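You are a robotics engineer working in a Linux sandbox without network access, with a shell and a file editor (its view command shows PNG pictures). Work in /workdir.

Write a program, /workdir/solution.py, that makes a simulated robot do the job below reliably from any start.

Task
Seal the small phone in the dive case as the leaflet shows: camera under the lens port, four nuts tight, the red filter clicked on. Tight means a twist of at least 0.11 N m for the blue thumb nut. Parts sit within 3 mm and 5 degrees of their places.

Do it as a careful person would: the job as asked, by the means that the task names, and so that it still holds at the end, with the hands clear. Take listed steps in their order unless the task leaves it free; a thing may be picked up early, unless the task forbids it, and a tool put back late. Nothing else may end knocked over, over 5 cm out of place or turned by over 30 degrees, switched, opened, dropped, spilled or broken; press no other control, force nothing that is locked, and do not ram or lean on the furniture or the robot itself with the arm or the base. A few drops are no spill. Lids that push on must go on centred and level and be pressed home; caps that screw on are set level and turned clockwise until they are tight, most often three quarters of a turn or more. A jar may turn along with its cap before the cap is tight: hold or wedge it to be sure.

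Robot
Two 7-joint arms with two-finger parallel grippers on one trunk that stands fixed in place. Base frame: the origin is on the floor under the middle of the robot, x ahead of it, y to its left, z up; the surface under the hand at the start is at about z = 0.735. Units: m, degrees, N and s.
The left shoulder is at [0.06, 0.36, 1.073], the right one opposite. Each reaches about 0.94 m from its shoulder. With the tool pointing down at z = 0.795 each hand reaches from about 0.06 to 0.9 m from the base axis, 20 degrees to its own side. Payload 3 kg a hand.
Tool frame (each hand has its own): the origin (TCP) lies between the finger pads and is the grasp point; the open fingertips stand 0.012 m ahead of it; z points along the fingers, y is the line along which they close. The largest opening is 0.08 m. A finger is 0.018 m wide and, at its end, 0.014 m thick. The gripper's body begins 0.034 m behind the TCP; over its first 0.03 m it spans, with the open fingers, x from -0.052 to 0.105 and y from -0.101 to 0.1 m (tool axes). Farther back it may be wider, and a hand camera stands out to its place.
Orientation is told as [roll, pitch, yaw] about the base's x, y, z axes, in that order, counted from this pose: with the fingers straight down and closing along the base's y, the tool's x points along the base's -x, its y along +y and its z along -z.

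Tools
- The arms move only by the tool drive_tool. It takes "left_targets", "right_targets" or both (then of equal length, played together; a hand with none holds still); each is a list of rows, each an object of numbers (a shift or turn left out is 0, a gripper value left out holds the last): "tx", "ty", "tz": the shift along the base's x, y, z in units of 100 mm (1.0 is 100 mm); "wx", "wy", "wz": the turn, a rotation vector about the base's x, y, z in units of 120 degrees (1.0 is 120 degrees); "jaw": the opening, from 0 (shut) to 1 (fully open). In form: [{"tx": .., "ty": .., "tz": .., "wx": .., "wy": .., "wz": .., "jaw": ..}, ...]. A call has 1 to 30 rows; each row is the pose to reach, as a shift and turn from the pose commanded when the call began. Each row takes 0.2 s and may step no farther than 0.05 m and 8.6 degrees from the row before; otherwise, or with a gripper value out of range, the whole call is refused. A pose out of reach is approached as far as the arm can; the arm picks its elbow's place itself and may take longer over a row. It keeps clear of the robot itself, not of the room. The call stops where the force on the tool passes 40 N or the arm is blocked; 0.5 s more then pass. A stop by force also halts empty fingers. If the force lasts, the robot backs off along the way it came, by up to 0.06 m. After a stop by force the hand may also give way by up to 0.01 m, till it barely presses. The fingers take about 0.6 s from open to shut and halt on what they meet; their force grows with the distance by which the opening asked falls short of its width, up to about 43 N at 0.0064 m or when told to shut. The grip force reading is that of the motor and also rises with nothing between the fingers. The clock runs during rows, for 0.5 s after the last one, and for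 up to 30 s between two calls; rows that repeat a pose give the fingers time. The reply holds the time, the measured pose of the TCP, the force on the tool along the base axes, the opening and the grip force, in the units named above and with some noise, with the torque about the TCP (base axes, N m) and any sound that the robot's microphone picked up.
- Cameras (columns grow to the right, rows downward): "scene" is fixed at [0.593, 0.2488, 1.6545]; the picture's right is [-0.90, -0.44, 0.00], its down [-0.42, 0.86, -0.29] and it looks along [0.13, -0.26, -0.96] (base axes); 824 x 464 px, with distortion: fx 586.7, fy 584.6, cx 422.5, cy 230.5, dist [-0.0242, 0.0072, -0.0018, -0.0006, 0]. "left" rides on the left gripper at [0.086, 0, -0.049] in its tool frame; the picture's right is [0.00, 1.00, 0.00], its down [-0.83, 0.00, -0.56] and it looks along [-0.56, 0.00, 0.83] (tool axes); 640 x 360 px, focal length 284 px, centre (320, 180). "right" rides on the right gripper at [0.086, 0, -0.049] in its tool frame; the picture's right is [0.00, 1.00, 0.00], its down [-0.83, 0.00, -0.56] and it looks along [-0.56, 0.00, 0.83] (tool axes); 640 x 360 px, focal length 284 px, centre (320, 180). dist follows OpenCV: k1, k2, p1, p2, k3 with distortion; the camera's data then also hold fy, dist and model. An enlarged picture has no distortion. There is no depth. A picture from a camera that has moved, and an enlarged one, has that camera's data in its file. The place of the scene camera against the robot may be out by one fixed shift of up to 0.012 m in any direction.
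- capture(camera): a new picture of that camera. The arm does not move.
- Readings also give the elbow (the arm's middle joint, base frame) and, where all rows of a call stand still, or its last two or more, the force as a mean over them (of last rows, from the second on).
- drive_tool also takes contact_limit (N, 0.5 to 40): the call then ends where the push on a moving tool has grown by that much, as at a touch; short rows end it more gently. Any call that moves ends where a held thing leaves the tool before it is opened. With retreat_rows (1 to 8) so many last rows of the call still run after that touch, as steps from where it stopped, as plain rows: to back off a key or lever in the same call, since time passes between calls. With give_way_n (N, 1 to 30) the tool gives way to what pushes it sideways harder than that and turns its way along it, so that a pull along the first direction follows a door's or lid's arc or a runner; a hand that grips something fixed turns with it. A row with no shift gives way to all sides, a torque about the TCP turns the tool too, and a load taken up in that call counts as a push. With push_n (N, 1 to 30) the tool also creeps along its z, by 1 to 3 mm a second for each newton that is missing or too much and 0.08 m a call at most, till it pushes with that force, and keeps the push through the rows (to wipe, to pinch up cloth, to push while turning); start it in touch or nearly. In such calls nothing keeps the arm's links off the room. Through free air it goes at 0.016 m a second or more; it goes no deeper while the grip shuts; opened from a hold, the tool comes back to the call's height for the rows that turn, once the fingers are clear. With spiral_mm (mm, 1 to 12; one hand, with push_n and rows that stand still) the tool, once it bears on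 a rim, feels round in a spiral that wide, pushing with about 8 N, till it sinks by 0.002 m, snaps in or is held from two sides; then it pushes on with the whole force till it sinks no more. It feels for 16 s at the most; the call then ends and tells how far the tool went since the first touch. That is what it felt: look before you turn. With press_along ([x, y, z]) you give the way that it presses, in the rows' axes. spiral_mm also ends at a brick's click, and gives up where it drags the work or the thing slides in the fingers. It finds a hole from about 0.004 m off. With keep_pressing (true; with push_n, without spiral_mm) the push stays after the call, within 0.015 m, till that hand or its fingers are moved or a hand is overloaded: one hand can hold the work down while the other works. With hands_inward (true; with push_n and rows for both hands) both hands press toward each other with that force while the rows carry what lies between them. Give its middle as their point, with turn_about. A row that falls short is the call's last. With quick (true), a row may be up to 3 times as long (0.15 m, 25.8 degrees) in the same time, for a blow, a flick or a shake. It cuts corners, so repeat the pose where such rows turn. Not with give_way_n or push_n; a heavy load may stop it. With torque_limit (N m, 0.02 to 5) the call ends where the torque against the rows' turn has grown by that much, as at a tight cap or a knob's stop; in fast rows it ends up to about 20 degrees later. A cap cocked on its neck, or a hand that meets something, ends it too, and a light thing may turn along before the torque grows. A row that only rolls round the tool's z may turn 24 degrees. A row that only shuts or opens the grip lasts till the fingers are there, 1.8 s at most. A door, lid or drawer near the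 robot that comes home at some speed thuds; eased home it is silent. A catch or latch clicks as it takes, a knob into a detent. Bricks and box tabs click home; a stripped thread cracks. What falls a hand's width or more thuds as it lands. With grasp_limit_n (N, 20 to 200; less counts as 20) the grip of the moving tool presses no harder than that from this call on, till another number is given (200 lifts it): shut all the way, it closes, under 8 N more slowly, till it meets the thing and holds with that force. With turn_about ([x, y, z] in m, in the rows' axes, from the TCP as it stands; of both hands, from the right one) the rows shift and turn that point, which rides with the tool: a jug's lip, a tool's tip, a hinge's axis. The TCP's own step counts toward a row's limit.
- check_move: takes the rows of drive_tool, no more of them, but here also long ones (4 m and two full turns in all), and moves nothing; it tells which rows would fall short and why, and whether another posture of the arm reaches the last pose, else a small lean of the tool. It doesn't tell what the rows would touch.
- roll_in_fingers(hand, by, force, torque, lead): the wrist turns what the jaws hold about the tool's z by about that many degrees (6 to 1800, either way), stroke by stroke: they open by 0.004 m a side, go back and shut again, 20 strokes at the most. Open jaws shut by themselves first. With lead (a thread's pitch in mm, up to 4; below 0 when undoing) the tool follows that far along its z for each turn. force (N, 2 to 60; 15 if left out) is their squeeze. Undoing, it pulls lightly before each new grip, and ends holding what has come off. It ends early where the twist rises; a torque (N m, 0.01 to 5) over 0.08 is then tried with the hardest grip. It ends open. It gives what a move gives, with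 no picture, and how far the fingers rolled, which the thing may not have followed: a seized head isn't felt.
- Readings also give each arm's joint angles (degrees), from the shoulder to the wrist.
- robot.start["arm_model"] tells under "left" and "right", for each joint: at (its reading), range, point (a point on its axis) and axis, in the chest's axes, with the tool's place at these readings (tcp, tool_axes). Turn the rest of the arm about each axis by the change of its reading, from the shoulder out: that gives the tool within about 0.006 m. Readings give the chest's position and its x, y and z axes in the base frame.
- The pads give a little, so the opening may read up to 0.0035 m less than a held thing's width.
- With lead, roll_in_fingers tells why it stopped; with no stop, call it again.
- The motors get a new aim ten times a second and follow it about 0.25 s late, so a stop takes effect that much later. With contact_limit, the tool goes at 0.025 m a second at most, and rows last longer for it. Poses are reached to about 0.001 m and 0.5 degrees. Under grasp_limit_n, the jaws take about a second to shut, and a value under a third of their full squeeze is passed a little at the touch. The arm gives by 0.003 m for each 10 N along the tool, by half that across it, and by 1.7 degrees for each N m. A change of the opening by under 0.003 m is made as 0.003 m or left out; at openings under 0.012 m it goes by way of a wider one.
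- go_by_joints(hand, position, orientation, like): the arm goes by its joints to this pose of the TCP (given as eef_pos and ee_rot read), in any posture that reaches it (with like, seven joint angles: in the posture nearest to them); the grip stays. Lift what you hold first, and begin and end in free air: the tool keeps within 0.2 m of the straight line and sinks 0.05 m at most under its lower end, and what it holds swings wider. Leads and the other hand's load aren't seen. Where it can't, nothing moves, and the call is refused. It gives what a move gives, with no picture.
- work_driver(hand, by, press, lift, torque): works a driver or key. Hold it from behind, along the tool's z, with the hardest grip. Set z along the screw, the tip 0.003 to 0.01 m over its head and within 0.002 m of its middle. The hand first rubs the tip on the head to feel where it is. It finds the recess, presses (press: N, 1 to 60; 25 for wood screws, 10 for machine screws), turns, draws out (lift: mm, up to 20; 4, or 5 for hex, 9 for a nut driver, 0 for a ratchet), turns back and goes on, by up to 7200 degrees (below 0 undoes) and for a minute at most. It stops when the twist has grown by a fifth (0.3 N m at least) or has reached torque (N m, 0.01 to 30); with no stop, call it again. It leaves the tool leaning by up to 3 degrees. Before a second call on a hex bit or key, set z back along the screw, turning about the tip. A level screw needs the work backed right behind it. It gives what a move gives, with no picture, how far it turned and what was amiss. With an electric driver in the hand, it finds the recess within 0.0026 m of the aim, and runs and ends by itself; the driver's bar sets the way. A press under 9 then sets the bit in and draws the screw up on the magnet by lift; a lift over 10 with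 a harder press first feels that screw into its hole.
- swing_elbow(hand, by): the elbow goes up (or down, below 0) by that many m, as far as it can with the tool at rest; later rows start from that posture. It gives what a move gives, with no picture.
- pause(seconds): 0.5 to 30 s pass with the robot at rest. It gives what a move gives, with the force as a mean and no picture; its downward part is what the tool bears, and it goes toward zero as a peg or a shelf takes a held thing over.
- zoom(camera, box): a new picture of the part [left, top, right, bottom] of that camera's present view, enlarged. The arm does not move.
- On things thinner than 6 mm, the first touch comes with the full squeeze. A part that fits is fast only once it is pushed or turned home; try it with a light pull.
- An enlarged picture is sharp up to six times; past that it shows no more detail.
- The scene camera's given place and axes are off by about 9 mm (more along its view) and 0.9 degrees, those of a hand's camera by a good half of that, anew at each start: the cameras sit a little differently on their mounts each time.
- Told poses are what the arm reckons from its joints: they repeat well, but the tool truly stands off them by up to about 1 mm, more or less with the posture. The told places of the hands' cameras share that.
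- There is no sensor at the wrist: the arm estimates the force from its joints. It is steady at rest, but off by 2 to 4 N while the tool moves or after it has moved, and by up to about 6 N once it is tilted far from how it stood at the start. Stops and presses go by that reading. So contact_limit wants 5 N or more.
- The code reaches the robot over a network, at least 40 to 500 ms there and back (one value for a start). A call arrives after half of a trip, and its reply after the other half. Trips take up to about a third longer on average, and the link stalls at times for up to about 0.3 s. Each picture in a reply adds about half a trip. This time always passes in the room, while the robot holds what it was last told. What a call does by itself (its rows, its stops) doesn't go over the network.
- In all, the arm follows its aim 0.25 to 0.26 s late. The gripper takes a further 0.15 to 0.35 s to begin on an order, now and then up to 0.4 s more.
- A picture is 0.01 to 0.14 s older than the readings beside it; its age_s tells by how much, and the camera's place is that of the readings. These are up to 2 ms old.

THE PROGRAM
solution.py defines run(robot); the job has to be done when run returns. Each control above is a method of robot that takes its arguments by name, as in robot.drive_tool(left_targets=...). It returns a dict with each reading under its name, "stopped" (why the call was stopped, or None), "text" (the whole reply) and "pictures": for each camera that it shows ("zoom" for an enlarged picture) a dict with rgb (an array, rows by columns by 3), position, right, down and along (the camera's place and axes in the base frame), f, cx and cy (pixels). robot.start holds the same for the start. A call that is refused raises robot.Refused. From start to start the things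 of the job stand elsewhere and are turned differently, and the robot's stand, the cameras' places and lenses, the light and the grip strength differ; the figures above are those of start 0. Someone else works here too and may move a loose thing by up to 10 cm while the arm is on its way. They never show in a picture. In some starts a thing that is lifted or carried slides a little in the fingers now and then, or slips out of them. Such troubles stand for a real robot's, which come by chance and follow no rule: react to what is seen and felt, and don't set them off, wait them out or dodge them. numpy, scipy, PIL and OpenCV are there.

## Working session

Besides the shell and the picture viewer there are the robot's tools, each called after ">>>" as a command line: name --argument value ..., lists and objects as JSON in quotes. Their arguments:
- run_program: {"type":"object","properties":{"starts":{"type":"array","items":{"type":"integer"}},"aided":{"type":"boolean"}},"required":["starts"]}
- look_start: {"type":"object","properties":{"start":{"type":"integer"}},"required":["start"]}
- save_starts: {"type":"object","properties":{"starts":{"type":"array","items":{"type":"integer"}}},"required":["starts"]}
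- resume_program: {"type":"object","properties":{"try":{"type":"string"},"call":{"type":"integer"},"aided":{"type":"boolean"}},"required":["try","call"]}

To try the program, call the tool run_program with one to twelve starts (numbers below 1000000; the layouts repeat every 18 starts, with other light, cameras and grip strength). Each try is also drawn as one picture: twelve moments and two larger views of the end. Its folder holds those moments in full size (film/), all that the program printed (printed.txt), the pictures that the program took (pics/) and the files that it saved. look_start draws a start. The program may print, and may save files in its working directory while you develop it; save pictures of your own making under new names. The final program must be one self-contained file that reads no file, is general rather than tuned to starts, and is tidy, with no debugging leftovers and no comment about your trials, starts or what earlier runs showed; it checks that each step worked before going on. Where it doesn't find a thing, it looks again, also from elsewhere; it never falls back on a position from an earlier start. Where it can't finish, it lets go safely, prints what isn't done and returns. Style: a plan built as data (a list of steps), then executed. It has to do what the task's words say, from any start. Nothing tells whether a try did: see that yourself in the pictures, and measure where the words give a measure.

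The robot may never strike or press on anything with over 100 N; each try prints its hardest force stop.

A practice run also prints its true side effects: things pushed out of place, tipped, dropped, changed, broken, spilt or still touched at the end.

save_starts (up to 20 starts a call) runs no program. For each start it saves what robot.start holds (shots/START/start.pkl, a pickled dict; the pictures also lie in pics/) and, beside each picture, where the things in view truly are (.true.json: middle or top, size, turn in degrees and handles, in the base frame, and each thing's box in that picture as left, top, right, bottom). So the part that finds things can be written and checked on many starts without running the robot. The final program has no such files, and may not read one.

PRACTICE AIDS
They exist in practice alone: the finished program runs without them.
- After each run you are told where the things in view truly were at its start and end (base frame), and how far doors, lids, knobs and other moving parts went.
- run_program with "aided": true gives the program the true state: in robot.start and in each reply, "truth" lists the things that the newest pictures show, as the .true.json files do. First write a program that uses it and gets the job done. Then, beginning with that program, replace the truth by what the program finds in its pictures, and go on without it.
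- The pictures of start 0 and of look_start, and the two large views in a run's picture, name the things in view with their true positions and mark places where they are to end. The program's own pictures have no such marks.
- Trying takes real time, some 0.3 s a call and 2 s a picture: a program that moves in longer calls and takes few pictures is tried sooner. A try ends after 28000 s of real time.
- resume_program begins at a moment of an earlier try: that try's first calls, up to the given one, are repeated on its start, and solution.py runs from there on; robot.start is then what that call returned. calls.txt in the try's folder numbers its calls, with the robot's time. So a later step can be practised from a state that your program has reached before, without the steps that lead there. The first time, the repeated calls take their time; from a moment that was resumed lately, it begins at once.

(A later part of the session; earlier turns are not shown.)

View /workdir/runs/020_start7/film.png

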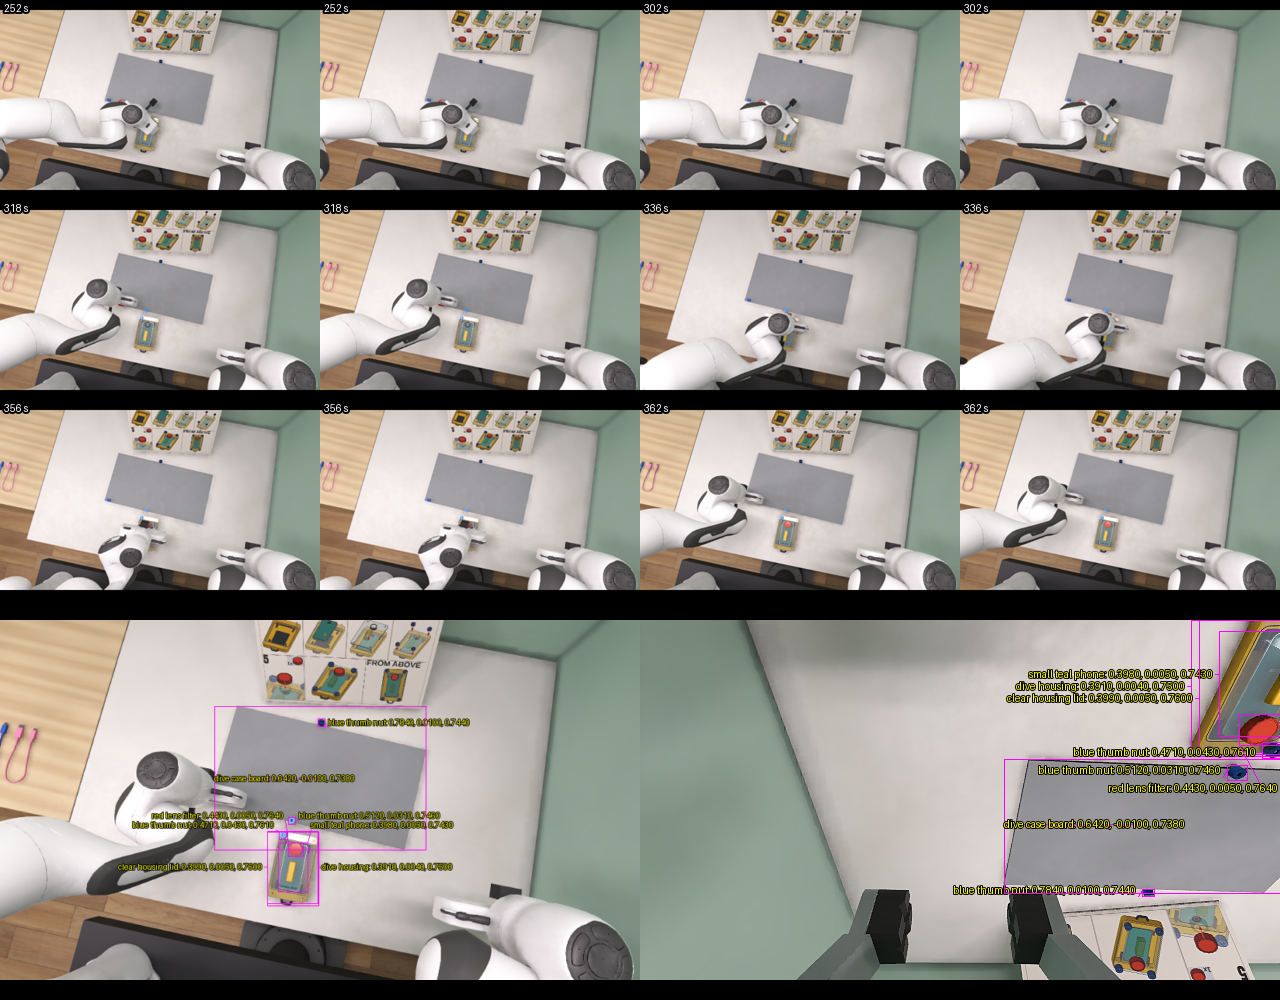

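```bash
cd /workdir; for r in 011 017 018 019; do echo == $r; tail -12 runs/${r}*/solution.py | cut -c1-220; cut -c1-330 runs/${r}*/printed.txt; done
```

```text
== 011
    held=in_hand(L,held,NUT_BODY,'blue','held_nut')
    S=place(W,[.073,.038,.030+.0055])
    P=tool([0,0,0],-30); P=shifted(P,S-place(P,held[:3,3]))
    L.move(shifted(P,UP*.03),step=.015); L.settle(shifted(P,UP*.004)); say('above',L); print('goal',P[:3,3]); L.look(place(L.tcp@held,NUT_BODY),2.5)
    L.move(shifted(L.aim,-UP*.016),contact_limit=6); say('down',L); L.look(place(L.tcp@held,NUT_BODY),2.5)
    for i in range(3):
        link.call('roll_in_fingers',hand='left',by=720,force=15,torque=0.14,lead=0.8); say('roll',L); L.aim=L.tcp
        L.look(place(L.tcp@held,NUT_BODY),2.5); truth(link,'nut',near=S,cam='left'); truth(link,'housing',cam='left')
        if 'tight' in link.readings['text'] or 'twist' in link.readings['text']: break
    L.move(shifted(L.aim,UP*.05),step=.01)
    W=find_case(L,W)
    truth(link,'',cam='left')
case [398.97   1.69 734.67] yaw 0.63 tilt 0.23 {'body': 0.93, 'gasket': 0.96}
blue [532.26  72.02 746.01] yaw -5.98 tilt 0.66 0.07847223840057459
at 153.0 [0.5321, 0.0727, 0.7551] [0.1, 0.2, -30.0] F [0.6, -0.6, 2.4] M [0.25, 0.04, -0.06] gap 0.0294 0.2 
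grip 154.4 [0.5321, 0.0727, 0.755] [0.1, 0.2, -30.0] F [0.5, -0.8, 0.6] M [0.26, 0.01, -0.07] gap 0.0162 26.6 
in hand [0.51 0.5  0.04] yaw 0.35 tilt 0.85 0.08156305277137701 [-0.00077  0.00015  0.00895]
above 159.9 [0.4707, 0.0412, 0.783] [0.1, 0.2, -30.0] F [0.9, -1.1, 0.4] M [0.3, 0.19, 0.06] gap 0.0162 26.2 
goal [0.47080863 0.04074525 0.77911053]
down 161.4 [0.4709, 0.0412, 0.7742] [0.1, 0.1, -30.0] F [-0.3, 1.1, 5.0] M [-0.03, -0.09, 0.05] gap 0.0162 25.9 ["stopped in row 2 (left hand): the force on the tool changed by as much as was asked; the commanded pose now lies on the row's line, as far along as the tool got"]
roll 202.1 [0.4699, 0.0424, 0.7723] [-0.5, -0.2, 149.7] F [1.1, -1.2, 1.7] M [0.31, 0.15, -0.17] gap 0.0262 0.1 ['fingers rolled: 720.0', 'strokes: 5']
    true blue thumb nut [0.471, 0.042, 0.765] 127.0 0 [0.759, 0.77] 
    true dive housing [0.391, 0.002, 0.75] -89.0 0 [0.735, 0.765] 
    true clear housing lid [0.399, 0.003, 0.76] -89.0 0 [0.751, 0.769] 
roll 252.2 [0.4695, 0.0437, 0.7712] [-0.7, 0.2, 149.7] F [-0.4, -0.3, 0.6] M [0.22, -0.06, -0.12] gap 0.0262 0.1 ['fingers rolled: 720.0', 'strokes: 5']
    true blue thumb nut [0.47, 0.043, 0.763] 127.0 0 [0.758, 0.769] 
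    true dive housing [0.39, 0.004, 0.75] -89.0 0 [0.735, 0.765] 
    true clear housing lid [0.398, 0.004, 0.76] -89.0 0 [0.751, 0.769] 
roll 301.9 [0.4685, 0.0451, 0.7698] [-1.1, 0.4, 149.1] F [-1.3, -2.8, 0.5] M [0.43, -0.17, -0.06] gap 0.0262 0.0 ['fingers rolled: 720.0', 'strokes: 5']
    true blue thumb nut [0.471, 0.044, 0.761] 127.0 0 [0.756, 0.767] 
    true dive housing [0.39, 0.005, 0.75] -90.0 0 [0.735, 0.765] 
    true clear housing lid [0.398, 0.006, 0.76] -90.0 0 [0.751, 0.769] 
case [397.     5.98 734.21] yaw 0.60 tilt 0.22 {'body': 0.92, 'gasket': 0.94}
    true dive housing [0.39, 0.005, 0.75] -90.0 0 [0.735, 0.765] 
    true small teal phone [0.397, 0.006, 0.743] -90.0 0 [0.739, 0.748] 
    true clear housing lid [0.398, 0.006, 0.76] -90.0 0 [0.751, 0.769] 
    true blue thumb nut [0.471, 0.044, 0.761] 127.0 0 [0.756, 0.767] 
    true blue thumb nut [0.512, 0.031, 0.746] 70.0 0 [0.741, 0.752] 
    true blue thumb nut [0.526, 0.232, 0.746] 157.0 0 [0.741, 0.752] 
    true blue thumb nut [0.784, 0.01, 0.744] -110.0 31 [0.733, 0.755] 
    true red lens filter [0.524, 0.163, 0.747] 35.0 0 [0.741, 0.754] 
    true dive case board [0.642, -0.01, 0.738] -93.0 0 [0.735, 0.741] 
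== 017
      for ly in (-70,-110,-150,-30):
        L.move(tool(L.aim[:3,3],ly))
        for off,flip,leans in ((0,180,(15,30)),(35,180,(15,30)),(60,180,(15,30)),(65,0,(30,45,60)),(90,0,(30,45,60))):
          res=[]; head=-90-off*stud[0]
          for lean in leans:
            G=hold_pose(W,-.060*stud[0],-.042,head,lean,flip)
            d=np.array([np.cos(head*DEG),np.sin(head*DEG),0])
            A=shifted(G,np.array([0,-.2,.06]))
            rows=R.path(R.aim,A,.2,60)+R.path(A,shifted(G,UP*.02),.05,60)+[G]
            t=link.call('check_move',**R.rows(rows))['text']
            res.append('ok' if 'every row' in t else f'/{len(rows)} '+t.split('short:')[1][:90])
          print(stud,ly,head,flip,res)
(1, 1) -70 -90 180 ['ok', 'ok']
(1, 1) -70 -125 180 ['ok', 'ok']
(1, 1) -70 -150 180 ['ok', '/8  row 2 (row 2: joint 4 at its end (1 is at the shoulder); short by 0.105 m and 17.0 degree']
(1, 1) -70 -155 0 ['/10  row 3, 4, 9 (row 3: joint 4 at its end (1 is at the shoulder); short by 0.045 m and 36.0 ', '/11  row 3, 4, 5, 6, 7, 8, 9, 10, 11 (row 3: joint 4 at its end (1 is at the shoulder); short ', '/11  row 2, 3, 4, 5, 6, 7, 8, 9, 10, 11 (row 2: joint 4 at its end (1 is at the shoulder); sho']
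(1, 1) -70 -180 0 ['/10  row 3, 4 (row 3: joint 4 at its end (1 is at the shoulder); short by 0.04 m and 28.0 degr', '/10  row 2, 3, 4, 5 (row 2: joint 4 at its end (1 is at the shoulder); short by 0.015 m and 11', '/10  row 2, 3, 4, 5, 6, 7, 8, 9, 10 (row 2: joint 4 at its end (1 is at the shoulder); short b']
(1, 1) -110 -90 180 ['ok', 'ok']
(1, 1) -110 -125 180 ['ok', 'ok']
(1, 1) -110 -150 180 ['ok', '/8  row 2 (row 2: joint 4 at its end (1 is at the shoulder); short by 0.105 m and 17.0 degree']
(1, 1) -110 -155 0 ['/10  row 3, 4 (row 3: joint 4 at its end (1 is at the shoulder); short by 0.045 m and 36.0 deg', '/11  row 3, 4, 5, 6, 7, 8, 9, 10, 11 (row 3: joint 4 at its end (1 is at the shoulder); short ', '/11  row 2, 3, 4, 5, 6, 7, 8, 9, 10, 11 (row 2: joint 4 at its end (1 is at the shoulder); sho']
(1, 1) -110 -180 0 ['/10  row 3, 4 (row 3: joint 4 at its end (1 is at the shoulder); short by 0.04 m and 28.0 degr', '/10  row 2, 3, 4, 5 (row 2: joint 4 at its end (1 is at the shoulder); short by 0.015 m and 11', '/10  row 2, 3, 4, 5, 6, 7, 8, 9, 10 (row 2: joint 4 at its end (1 is at the shoulder); short b']
(1, 1) -150 -90 180 ['ok', 'ok']
(1, 1) -150 -125 180 ['ok', 'ok']
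(1, 1) -150 -150 180 ['ok', '/8  row 2 (row 2: joint 4 at its end (1 is at the shoulder); short by 0.105 m and 17.0 degree']
(1, 1) -150 -155 0 ['/10  row 3, 4 (row 3: joint 4 at its end (1 is at the shoulder); short by 0.045 m and 36.0 deg', '/11  row 3, 4, 5, 6, 7, 8, 9, 10, 11 (row 3: joint 4 at its end (1 is at the shoulder); short ', '/11  row 2, 3, 4, 5, 6, 7, 8, 9, 10, 11 (row 2: joint 4 at its end (1 is at the shoulder); sho']
(1, 1) -150 -180 0 ['/10  row 3, 4 (row 3: joint 4 at its end (1 is at the shoulder); short by 0.04 m and 28.0 degr', '/10  row 2, 3, 4, 5 (row 2: joint 4 at its end (1 is at the shoulder); short by 0.015 m and 11', '/10  row 2, 3, 4, 5, 6, 7, 8, 9, 10 (row 2: joint 4 at its end (1 is at the shoulder); short b']
(1, 1) -30 -90 180 ['ok', 'ok']
(1, 1) -30 -125 180 ['ok', '/8  row 7 (row 7: the arm would meet the other arm; short by 0.014 m and 0.0 degrees; another']
(1, 1) -30 -150 180 ['ok', '/8  row 2 (row 2: joint 4 at its end (1 is at the shoulder); short by 0.105 m and 17.0 degree']
(1, 1) -30 -155 0 ['/10  row 3, 4, 9, 10 (row 3: joint 4 at its end (1 is at the shoulder); short by 0.045 m and 3', '/11  row 3, 4, 5, 6, 7, 8, 9, 10, 11 (row 3: joint 4 at its end (1 is at the shoulder); short ', '/11  row 2, 3, 4, 5, 6, 7, 8, 9, 10, 11 (row 2: joint 4 at its end (1 is at the shoulder); sho']
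(1, 1) -30 -180 0 ['/10  row 3, 4 (row 3: joint 4 at its end (1 is at the shoulder); short by 0.04 m and 28.0 degr', '/10  row 2, 3, 4, 5 (row 2: joint 4 at its end (1 is at the shoulder); short by 0.015 m and 11', '/10  row 2, 3, 4, 5, 6, 7, 8, 9, 10 (row 2: joint 4 at its end (1 is at the shoulder); short b']
(-1, 1) -70 -90 180 ['ok', 'ok']
(-1, 1) -70 -55 180 ['ok', 'ok']
(-1, 1) -70 -30 180 ['ok', 'ok']
(-1, 1) -70 -25 0 ['ok', 'ok', 'ok']
(-1, 1) -70 0 0 ['ok', 'ok', 'ok']
(-1, 1) -110 -90 180 ['ok', 'ok']
(-1, 1) -110 -55 180 ['ok', 'ok']
(-1, 1) -110 -30 180 ['ok', 'ok']
(-1, 1) -110 -25 0 ['ok', 'ok', 'ok']
(-1, 1) -110 0 0 ['ok', 'ok', 'ok']
(-1, 1) -150 -90 180 ['ok', 'ok']
(-1, 1) -150 -55 180 ['ok', 'ok']
(-1, 1) -150 -30 180 ['ok', 'ok']
(-1, 1) -150 -25 0 ['ok', 'ok', 'ok']
(-1, 1) -150 0 0 ['ok', 'ok', 'ok']
(-1, 1) -30 -90 180 ['ok', 'ok']
(-1, 1) -30 -55 180 ['ok', 'ok']
(-1, 1) -30 -30 180 ['ok', 'ok']
(-1, 1) -30 -25 0 ['ok', 'ok', 'ok']
(-1, 1) -30 0 0 ['ok', 'ok', 'ok']
== 018
    print(R.move(shifted(G,np.array([0,-.2,.08])),shifted(G,np.array([0,-.03,.025])),shifted(G,UP*.008),gap=0)); say('hold',R)
    print(R.move(shifted(G,-UP*.006),contact_limit=6)); say('hold',R)
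    R.follow([R.aim]*4,push_n=15,keep_pressing=True,press_along=[0,0,-1]); say('press',R)
    link.call('capture',camera='scene'); st('start')
    for t in ts:
        L.aim=L.tcp; print(L.move(tool(p,-70)) or '',end='')
        link.call('roll_in_fingers',hand='left',by=60,force=15 if t<.1 else 60,torque=t,lead=0.8); st(t)
    say('press',R)
def run(robot):
    robot.start["arm_model"]=robot.start.get("arm_model",{s:{"point":[[0.06,0.36*k,0]]} for s,k in (("left",1),("right",-1))})
    link=Link(robot); link.call('pause',seconds=0.5); L,R=Arm(link,'left'),Arm(link,'right')
    ladder(link,L,R,level([.398,.005,.7346],.5),np.array([.4705,.044,.761]),L.tcp[:3,3].copy(),(.11,.14,.17,.2,.25,.25,.3,.3,.4,.4,.6,.6,1,2))
None
hold 315.8 [0.3536, -0.0325, 0.7777] [0.1, -24.8, 89.8] F [0.9, 0.0, -1.4] M [0.05, 0.06, 0.13] gap 0.0 20.6 
stopped in row 1 (right hand): the force on the tool changed by as much as was asked; the commanded pose now lies on the row's line, as far along as the tool got
hold 317.0 [0.3533, -0.0328, 0.771] [0.1, -24.8, 89.8] F [-1.1, -1.3, -0.4] M [0.15, -0.12, 0.08] gap 0.0 20.4 ["stopped in row 1 (right hand): the force on the tool changed by as much as was asked; the commanded pose now lies on the row's line, as far along as the tool got"]
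press 318.5 [0.3534, -0.0327, 0.7709] [0.0, -24.7, 89.9] F [-3.4, -4.4, 15.4] M [0.08, -0.08, 0.04] gap 0.0 20.4 
start 318.5 [0.4704, 0.0443, 0.7717] yaw -70.0 F [-0.7, 0.1, 2.3] 0.0262 nut 127.0 [0.756, 0.767] case -89.0 [0.391, 0.005, 0.75] []
0.11 332.3 [0.471, 0.0449, 0.7712] yaw -76.5 F [0.4, 0.1, 1.3] 0.0273 nut 126.0 [0.756, 0.767] case -89.0 [0.391, 0.005, 0.75] ['fingers rolled: 2.0', 'strokes: 2', 'stopped: the twist at the wrist rose to the torque asked for']
0.14 346.4 [0.4708, 0.0458, 0.7709] yaw -79.0 F [-1.2, -0.8, 1.0] 0.0273 nut 123.0 [0.756, 0.767] case -89.0 [0.391, 0.005, 0.75] ['fingers rolled: 2.0', 'strokes: 2', 'stopped: the twist at the wrist rose to the torque asked for']
0.17 360.8 [0.4711, 0.0449, 0.7719] yaw -82.5 F [-0.3, -1.6, 0.4] 0.0273 nut 120.0 [0.756, 0.767] case -89.0 [0.391, 0.006, 0.75] ['fingers rolled: 2.0', 'strokes: 2', 'stopped: the twist at the wrist rose to the torque asked for']
0.2 369.8 [0.4712, 0.0465, 0.7708] yaw -83.9 F [-1.7, 0.3, 1.0] 0.0162 nut 118.0 [0.756, 0.767] case -89.0 [0.391, 0.006, 0.75] ['stops so far: 1, the hardest at 40 N', 'stopped: the force on the tool passed its limit at 40 N (the readings are from after the stop); the commanded pose is now the measured one', 'fingers rolled: 11
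0.25 379.0 [0.4698, 0.0439, 0.7719] yaw -130.3 F [-2.4, 1.3, 1.6] 0.0271 nut 90.0 [0.756, 0.767] case -94.0 [0.386, 0.01, 0.75] ['stops so far: 1, the hardest at 40 N', 'fingers rolled: 60.0', 'strokes: 1']
0.25 388.6 [0.4695, 0.044, 0.7709] yaw -129.7 F [-0.4, 0.5, 1.2] 0.0265 nut 78.0 [0.756, 0.767] case -105.0 [0.379, 0.024, 0.75] ['stops so far: 1, the hardest at 40 N', 'fingers rolled: 60.0', 'strokes: 1']
0.3 398.1 [0.4709, 0.0439, 0.7712] yaw -130.0 F [-1.7, -1.0, 0.7] 0.0271 nut 74.0 [0.756, 0.767] case -109.0 [0.379, 0.029, 0.75] ['stops so far: 1, the hardest at 40 N', 'fingers rolled: 60.0', 'strokes: 1']
0.3 407.7 [0.4695, 0.0431, 0.7719] yaw -129.9 F [-0.4, -0.5, 1.6] 0.0275 nut 65.0 [0.756, 0.767] case -118.0 [0.377, 0.042, 0.75] ['stops so far: 1, the hardest at 40 N', 'fingers rolled: 60.0', 'strokes: 1']
0.4 427.4 [0.4705, 0.0441, 0.7682] yaw -78.0 F [-0.5, -0.2, 1.9] 0.0 nut 70.0 [0.741, 0.752] case -128.0 [0.377, 0.044, 0.75] ['stops so far: 1, the hardest at 40 N', 'fingers rolled: 47.0', 'strokes: 1', 'stopped: the grip shut on nothing']
0.4 430.8 [0.47, 0.0442, 0.7706] yaw -69.9 F [0.1, 0.2, -2.0] 0.0 nut 54.0 [0.756, 0.767] case -129.0 [0.377, 0.043, 0.75] ['stops so far: 1, the hardest at 40 N', 'fingers rolled: 0.0', 'strokes: 0', 'stopped: the jaws are shut, and hold nothing']
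0.6 434.1 [0.4699, 0.0445, 0.7715] yaw -69.9 F [0.5, 0.9, 1.1] 0.0 nut 54.0 [0.756, 0.767] case -129.0 [0.377, 0.043, 0.75] ['stops so far: 1, the hardest at 40 N', 'fingers rolled: 0.0', 'strokes: 0', 'stopped: the jaws are shut, and hold nothing']
0.6 437.3 [0.4705, 0.0445, 0.7713] yaw -69.9 F [0.9, -0.5, 2.1] 0.0 nut 54.0 [0.756, 0.767] case -129.0 [0.377, 0.043, 0.75] ['stops so far: 1, the hardest at 40 N', 'fingers rolled: 0.0', 'strokes: 0', 'stopped: the jaws are shut, and hold nothing']
1 440.5 [0.4704, 0.0444, 0.7713] yaw -70.4 F [-0.4, 1.2, 0.6] 0.0 nut 54.0 [0.756, 0.767] case -129.0 [0.377, 0.043, 0.75] ['stops so far: 1, the hardest at 40 N', 'fingers rolled: 0.0', 'strokes: 0', 'stopped: the jaws are shut, and hold nothing']
2 443.8 [0.4704, 0.0448, 0.7702] yaw -69.9 F [1.1, 0.5, 1.6] 0.0 nut 54.0 [0.756, 0.767] case -129.0 [0.377, 0.043, 0.75] ['stops so far: 1, the hardest at 40 N', 'fingers rolled: 0.0', 'strokes: 0', 'stopped: the jaws are shut, and hold nothing']
press 443.8 [0.354, -0.0316, 0.771] [0.0, -24.8, 90.0] F [0.8, -0.3, -0.8] M [0.12, 0.22, 0.18] gap 0.0 0.0 ['stops so far: 1, the hardest at 40 N', 'fingers rolled: 0.0', 'strokes: 0', 'stopped: the jaws are shut, and hold nothing']
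== 019
    print(R.move(shifted(G,np.array([0,-.2,.06])),shifted(G,UP*.025),gap=.03)); say('hold',R)
    print(R.move(G,contact_limit=8)); R.jaws(cage); say('hold',R)
    link.call('capture',camera='scene'); link.call('capture',camera='right'); st('start')
    for t in ts:
        L.aim=L.tcp; print(L.settle(tool(p,-130)) or '',end='')
        link.call('roll_in_fingers',hand='left',by=45,force=15 if t<.1 else 60,torque=t,lead=0.8); st(t)
def run(robot):
    robot.start["arm_model"]=robot.start.get("arm_model",{s:{"point":[[0.06,0.36*k,0]]} for s,k in (("left",1),("right",-1))})
    link=Link(robot); link.call('pause',seconds=0.5); L,R=Arm(link,'left'),Arm(link,'right')
    L.mount=np.array([0.00254, 0.00075, 0.00532, -0.00581, -0.0002, -0.00289])
    L.move(shifted(L.aim,UP*.05)); W=find_case(L,level([.398,.005,.7346],.5))
    ladder(link,L,R,W,(.11,.14,.17,.2,.25,.25,.3,.3,.4,.4,.6,.6,1,2,.3,.25,.2,.17,.14))
case [397.62   5.14 734.19] yaw 1.09 tilt 0.34 {'body': 0.93, 'gasket': 0.96}
None
hold 324.6 [0.3255, -0.0339, 0.7951] [-0.1, 0.0, 27.0] F [-0.7, -0.4, -0.4] M [0.12, -0.2, -0.06] gap 0.0296 0.1 
None
hold 327.8 [0.3253, -0.0338, 0.7696] [-0.1, 0.0, 27.0] F [-0.6, -1.0, 0.1] M [0.21, -0.08, -0.09] gap 0.0071 0.0 
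start 327.8 [0.4698, 0.0448, 0.7706] yaw -129.7 F [-2.1, -0.8, 1.0] [-0.6, -1.0, 0.1] nut 127.0 case -89.0 [0.391, 0.004, 0.75] []
0.11 342.2 [0.4705, 0.0445, 0.7695] yaw -138.4 F [-1.0, 1.3, 1.8] [-0.7, -1.0, 0.1] nut 113.0 case -89.0 [0.391, 0.005, 0.75] ['fingers rolled: 1.0', 'strokes: 2', 'stopped: the twist at the wrist rose to the torque asked for']
0.14 357.5 [0.4702, 0.0439, 0.7702] yaw -136.1 F [0.0, 0.0, 0.5] [-1.5, 0.2, 1.3] nut 111.0 case -90.0 [0.39, 0.005, 0.75] ['fingers rolled: 2.0', 'strokes: 2', 'stopped: the twist at the wrist rose to the torque asked for']
0.17 372.4 [0.4692, 0.0438, 0.7703] yaw -139.0 F [-0.8, 1.5, 3.0] [-0.7, 0.5, 0.4] nut 108.0 case -89.0 [0.39, 0.005, 0.75] ['fingers rolled: 2.0', 'strokes: 2', 'stopped: the twist at the wrist rose to the torque asked for']
0.2 386.6 [0.4704, 0.0447, 0.7702] yaw -143.7 F [-1.1, 1.3, 1.6] [0.3, -0.3, 0.0] nut 104.0 case -90.0 [0.389, 0.005, 0.75] ['fingers rolled: 10.0', 'strokes: 2', 'stopped: the twist at the wrist rose to the torque asked for']
0.25 402.6 [0.4696, 0.0448, 0.7705] yaw 179.8 F [-0.4, -1.2, 1.2] [0.0, -0.5, 0.9] nut 103.0 case -89.0 [0.389, 0.005, 0.75] ['fingers rolled: 45.0', 'strokes: 2']
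0.25 417.9 [0.4696, 0.0444, 0.7697] yaw -148.2 F [-0.3, -0.8, 2.3] [-0.5, -0.6, -0.4] nut 102.0 case -90.0 [0.389, 0.005, 0.75] ['fingers rolled: 11.0', 'strokes: 2', 'stopped: the twist at the wrist rose to the torque asked for']
0.3 434.2 [0.4703, 0.0449, 0.7701] yaw -173.9 F [0.0, 0.5, 0.8] [-0.1, -0.3, -0.1] nut 101.0 case -89.0 [0.389, 0.005, 0.75] ['fingers rolled: 45.0', 'strokes: 2']
0.3 443.0 [0.4702, 0.044, 0.7705] yaw -174.7 F [1.1, 0.2, 0.7] [-0.1, 0.1, -0.4] nut 101.0 case -90.0 [0.389, 0.005, 0.75] ['fingers rolled: 45.0', 'strokes: 1']
0.4 451.9 [0.4695, 0.0447, 0.7698] yaw -175.0 F [-0.1, 0.5, 2.2] [-0.3, -0.1, -0.2] nut 101.0 case -89.0 [0.389, 0.005, 0.75] ['fingers rolled: 45.0', 'strokes: 1']
0.4 460.7 [0.4705, 0.0443, 0.7699] yaw -175.3 F [-1.1, -2.4, 2.2] [-0.4, 0.4, -0.3] nut 100.0 case -90.0 [0.389, 0.005, 0.75] ['fingers rolled: 45.0', 'strokes: 1']
0.6 469.0 [0.4698, 0.0445, 0.7703] yaw -174.9 F [-0.2, -0.6, -0.6] [-0.2, 0.1, -0.4] nut 100.0 case -89.0 [0.389, 0.005, 0.75] ['fingers rolled: 45.0', 'strokes: 1']
0.6 477.3 [0.4697, 0.0444, 0.7705] yaw -174.7 F [0.9, -1.1, 0.6] [-0.2, -0.1, -0.2] nut 100.0 case -90.0 [0.389, 0.005, 0.75] ['fingers rolled: 45.0', 'strokes: 1']
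1 485.5 [0.4696, 0.0448, 0.77] yaw -175.1 F [-1.5, 1.0, 0.1] [-0.2, 0.1, -0.2] nut 100.0 case -89.0 [0.389, 0.005, 0.75] ['fingers rolled: 45.0', 'strokes: 1']
2 493.8 [0.4698, 0.0449, 0.7703] yaw -174.9 F [0.4, -0.2, 0.1] [-0.1, -0.2, -0.2] nut 100.0 case -89.0 [0.389, 0.005, 0.75] ['fingers rolled: 45.0', 'strokes: 1']
0.3 502.9 [0.4692, 0.0439, 0.7696] yaw -175.0 F [0.4, -0.8, 0.0] [-1.0, 0.2, -0.6] nut 99.0 case -90.0 [0.389, 0.005, 0.75] ['fingers rolled: 45.0', 'strokes: 1']
0.25 520.6 [0.4695, 0.0439, 0.7705] yaw -176.2 F [-0.3, 0.7, 1.6] [0.0, 0.3, -0.6] nut 98.0 case -90.0 [0.389, 0.005, 0.75] ['fingers rolled: 45.0', 'strokes: 2']
0.2 537.4 [0.4699, 0.0445, 0.7703] yaw -150.6 F [-0.4, -0.6, 1.2] [0.2, 0.1, 0.3] nut 98.0 case -90.0 [0.389, 0.005, 0.75] ['fingers rolled: 19.0', 'strokes: 2', 'stopped: the twist at the wrist rose to the torque asked for']
0.17 552.6 [0.4699, 0.0448, 0.7706] yaw -151.0 F [-2.1, 0.7, 1.6] [-0.5, -0.4, -0.4] nut 98.0 case -89.0 [0.389, 0.005, 0.75] ['fingers rolled: 19.0', 'strokes: 2', 'stopped: the twist at the wrist rose to the torque asked for']
0.14 568.7 [0.4695, 0.0441, 0.7703] yaw -149.8 F [0.9, -0.4, -0.2] [-0.8, -1.1, -1.0] nut 98.0 case -90.0 [0.388, 0.005, 0.75] ['fingers rolled: 19.0', 'strokes: 2', 'stopped: the twist at the wrist rose to the torque asked for']
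```

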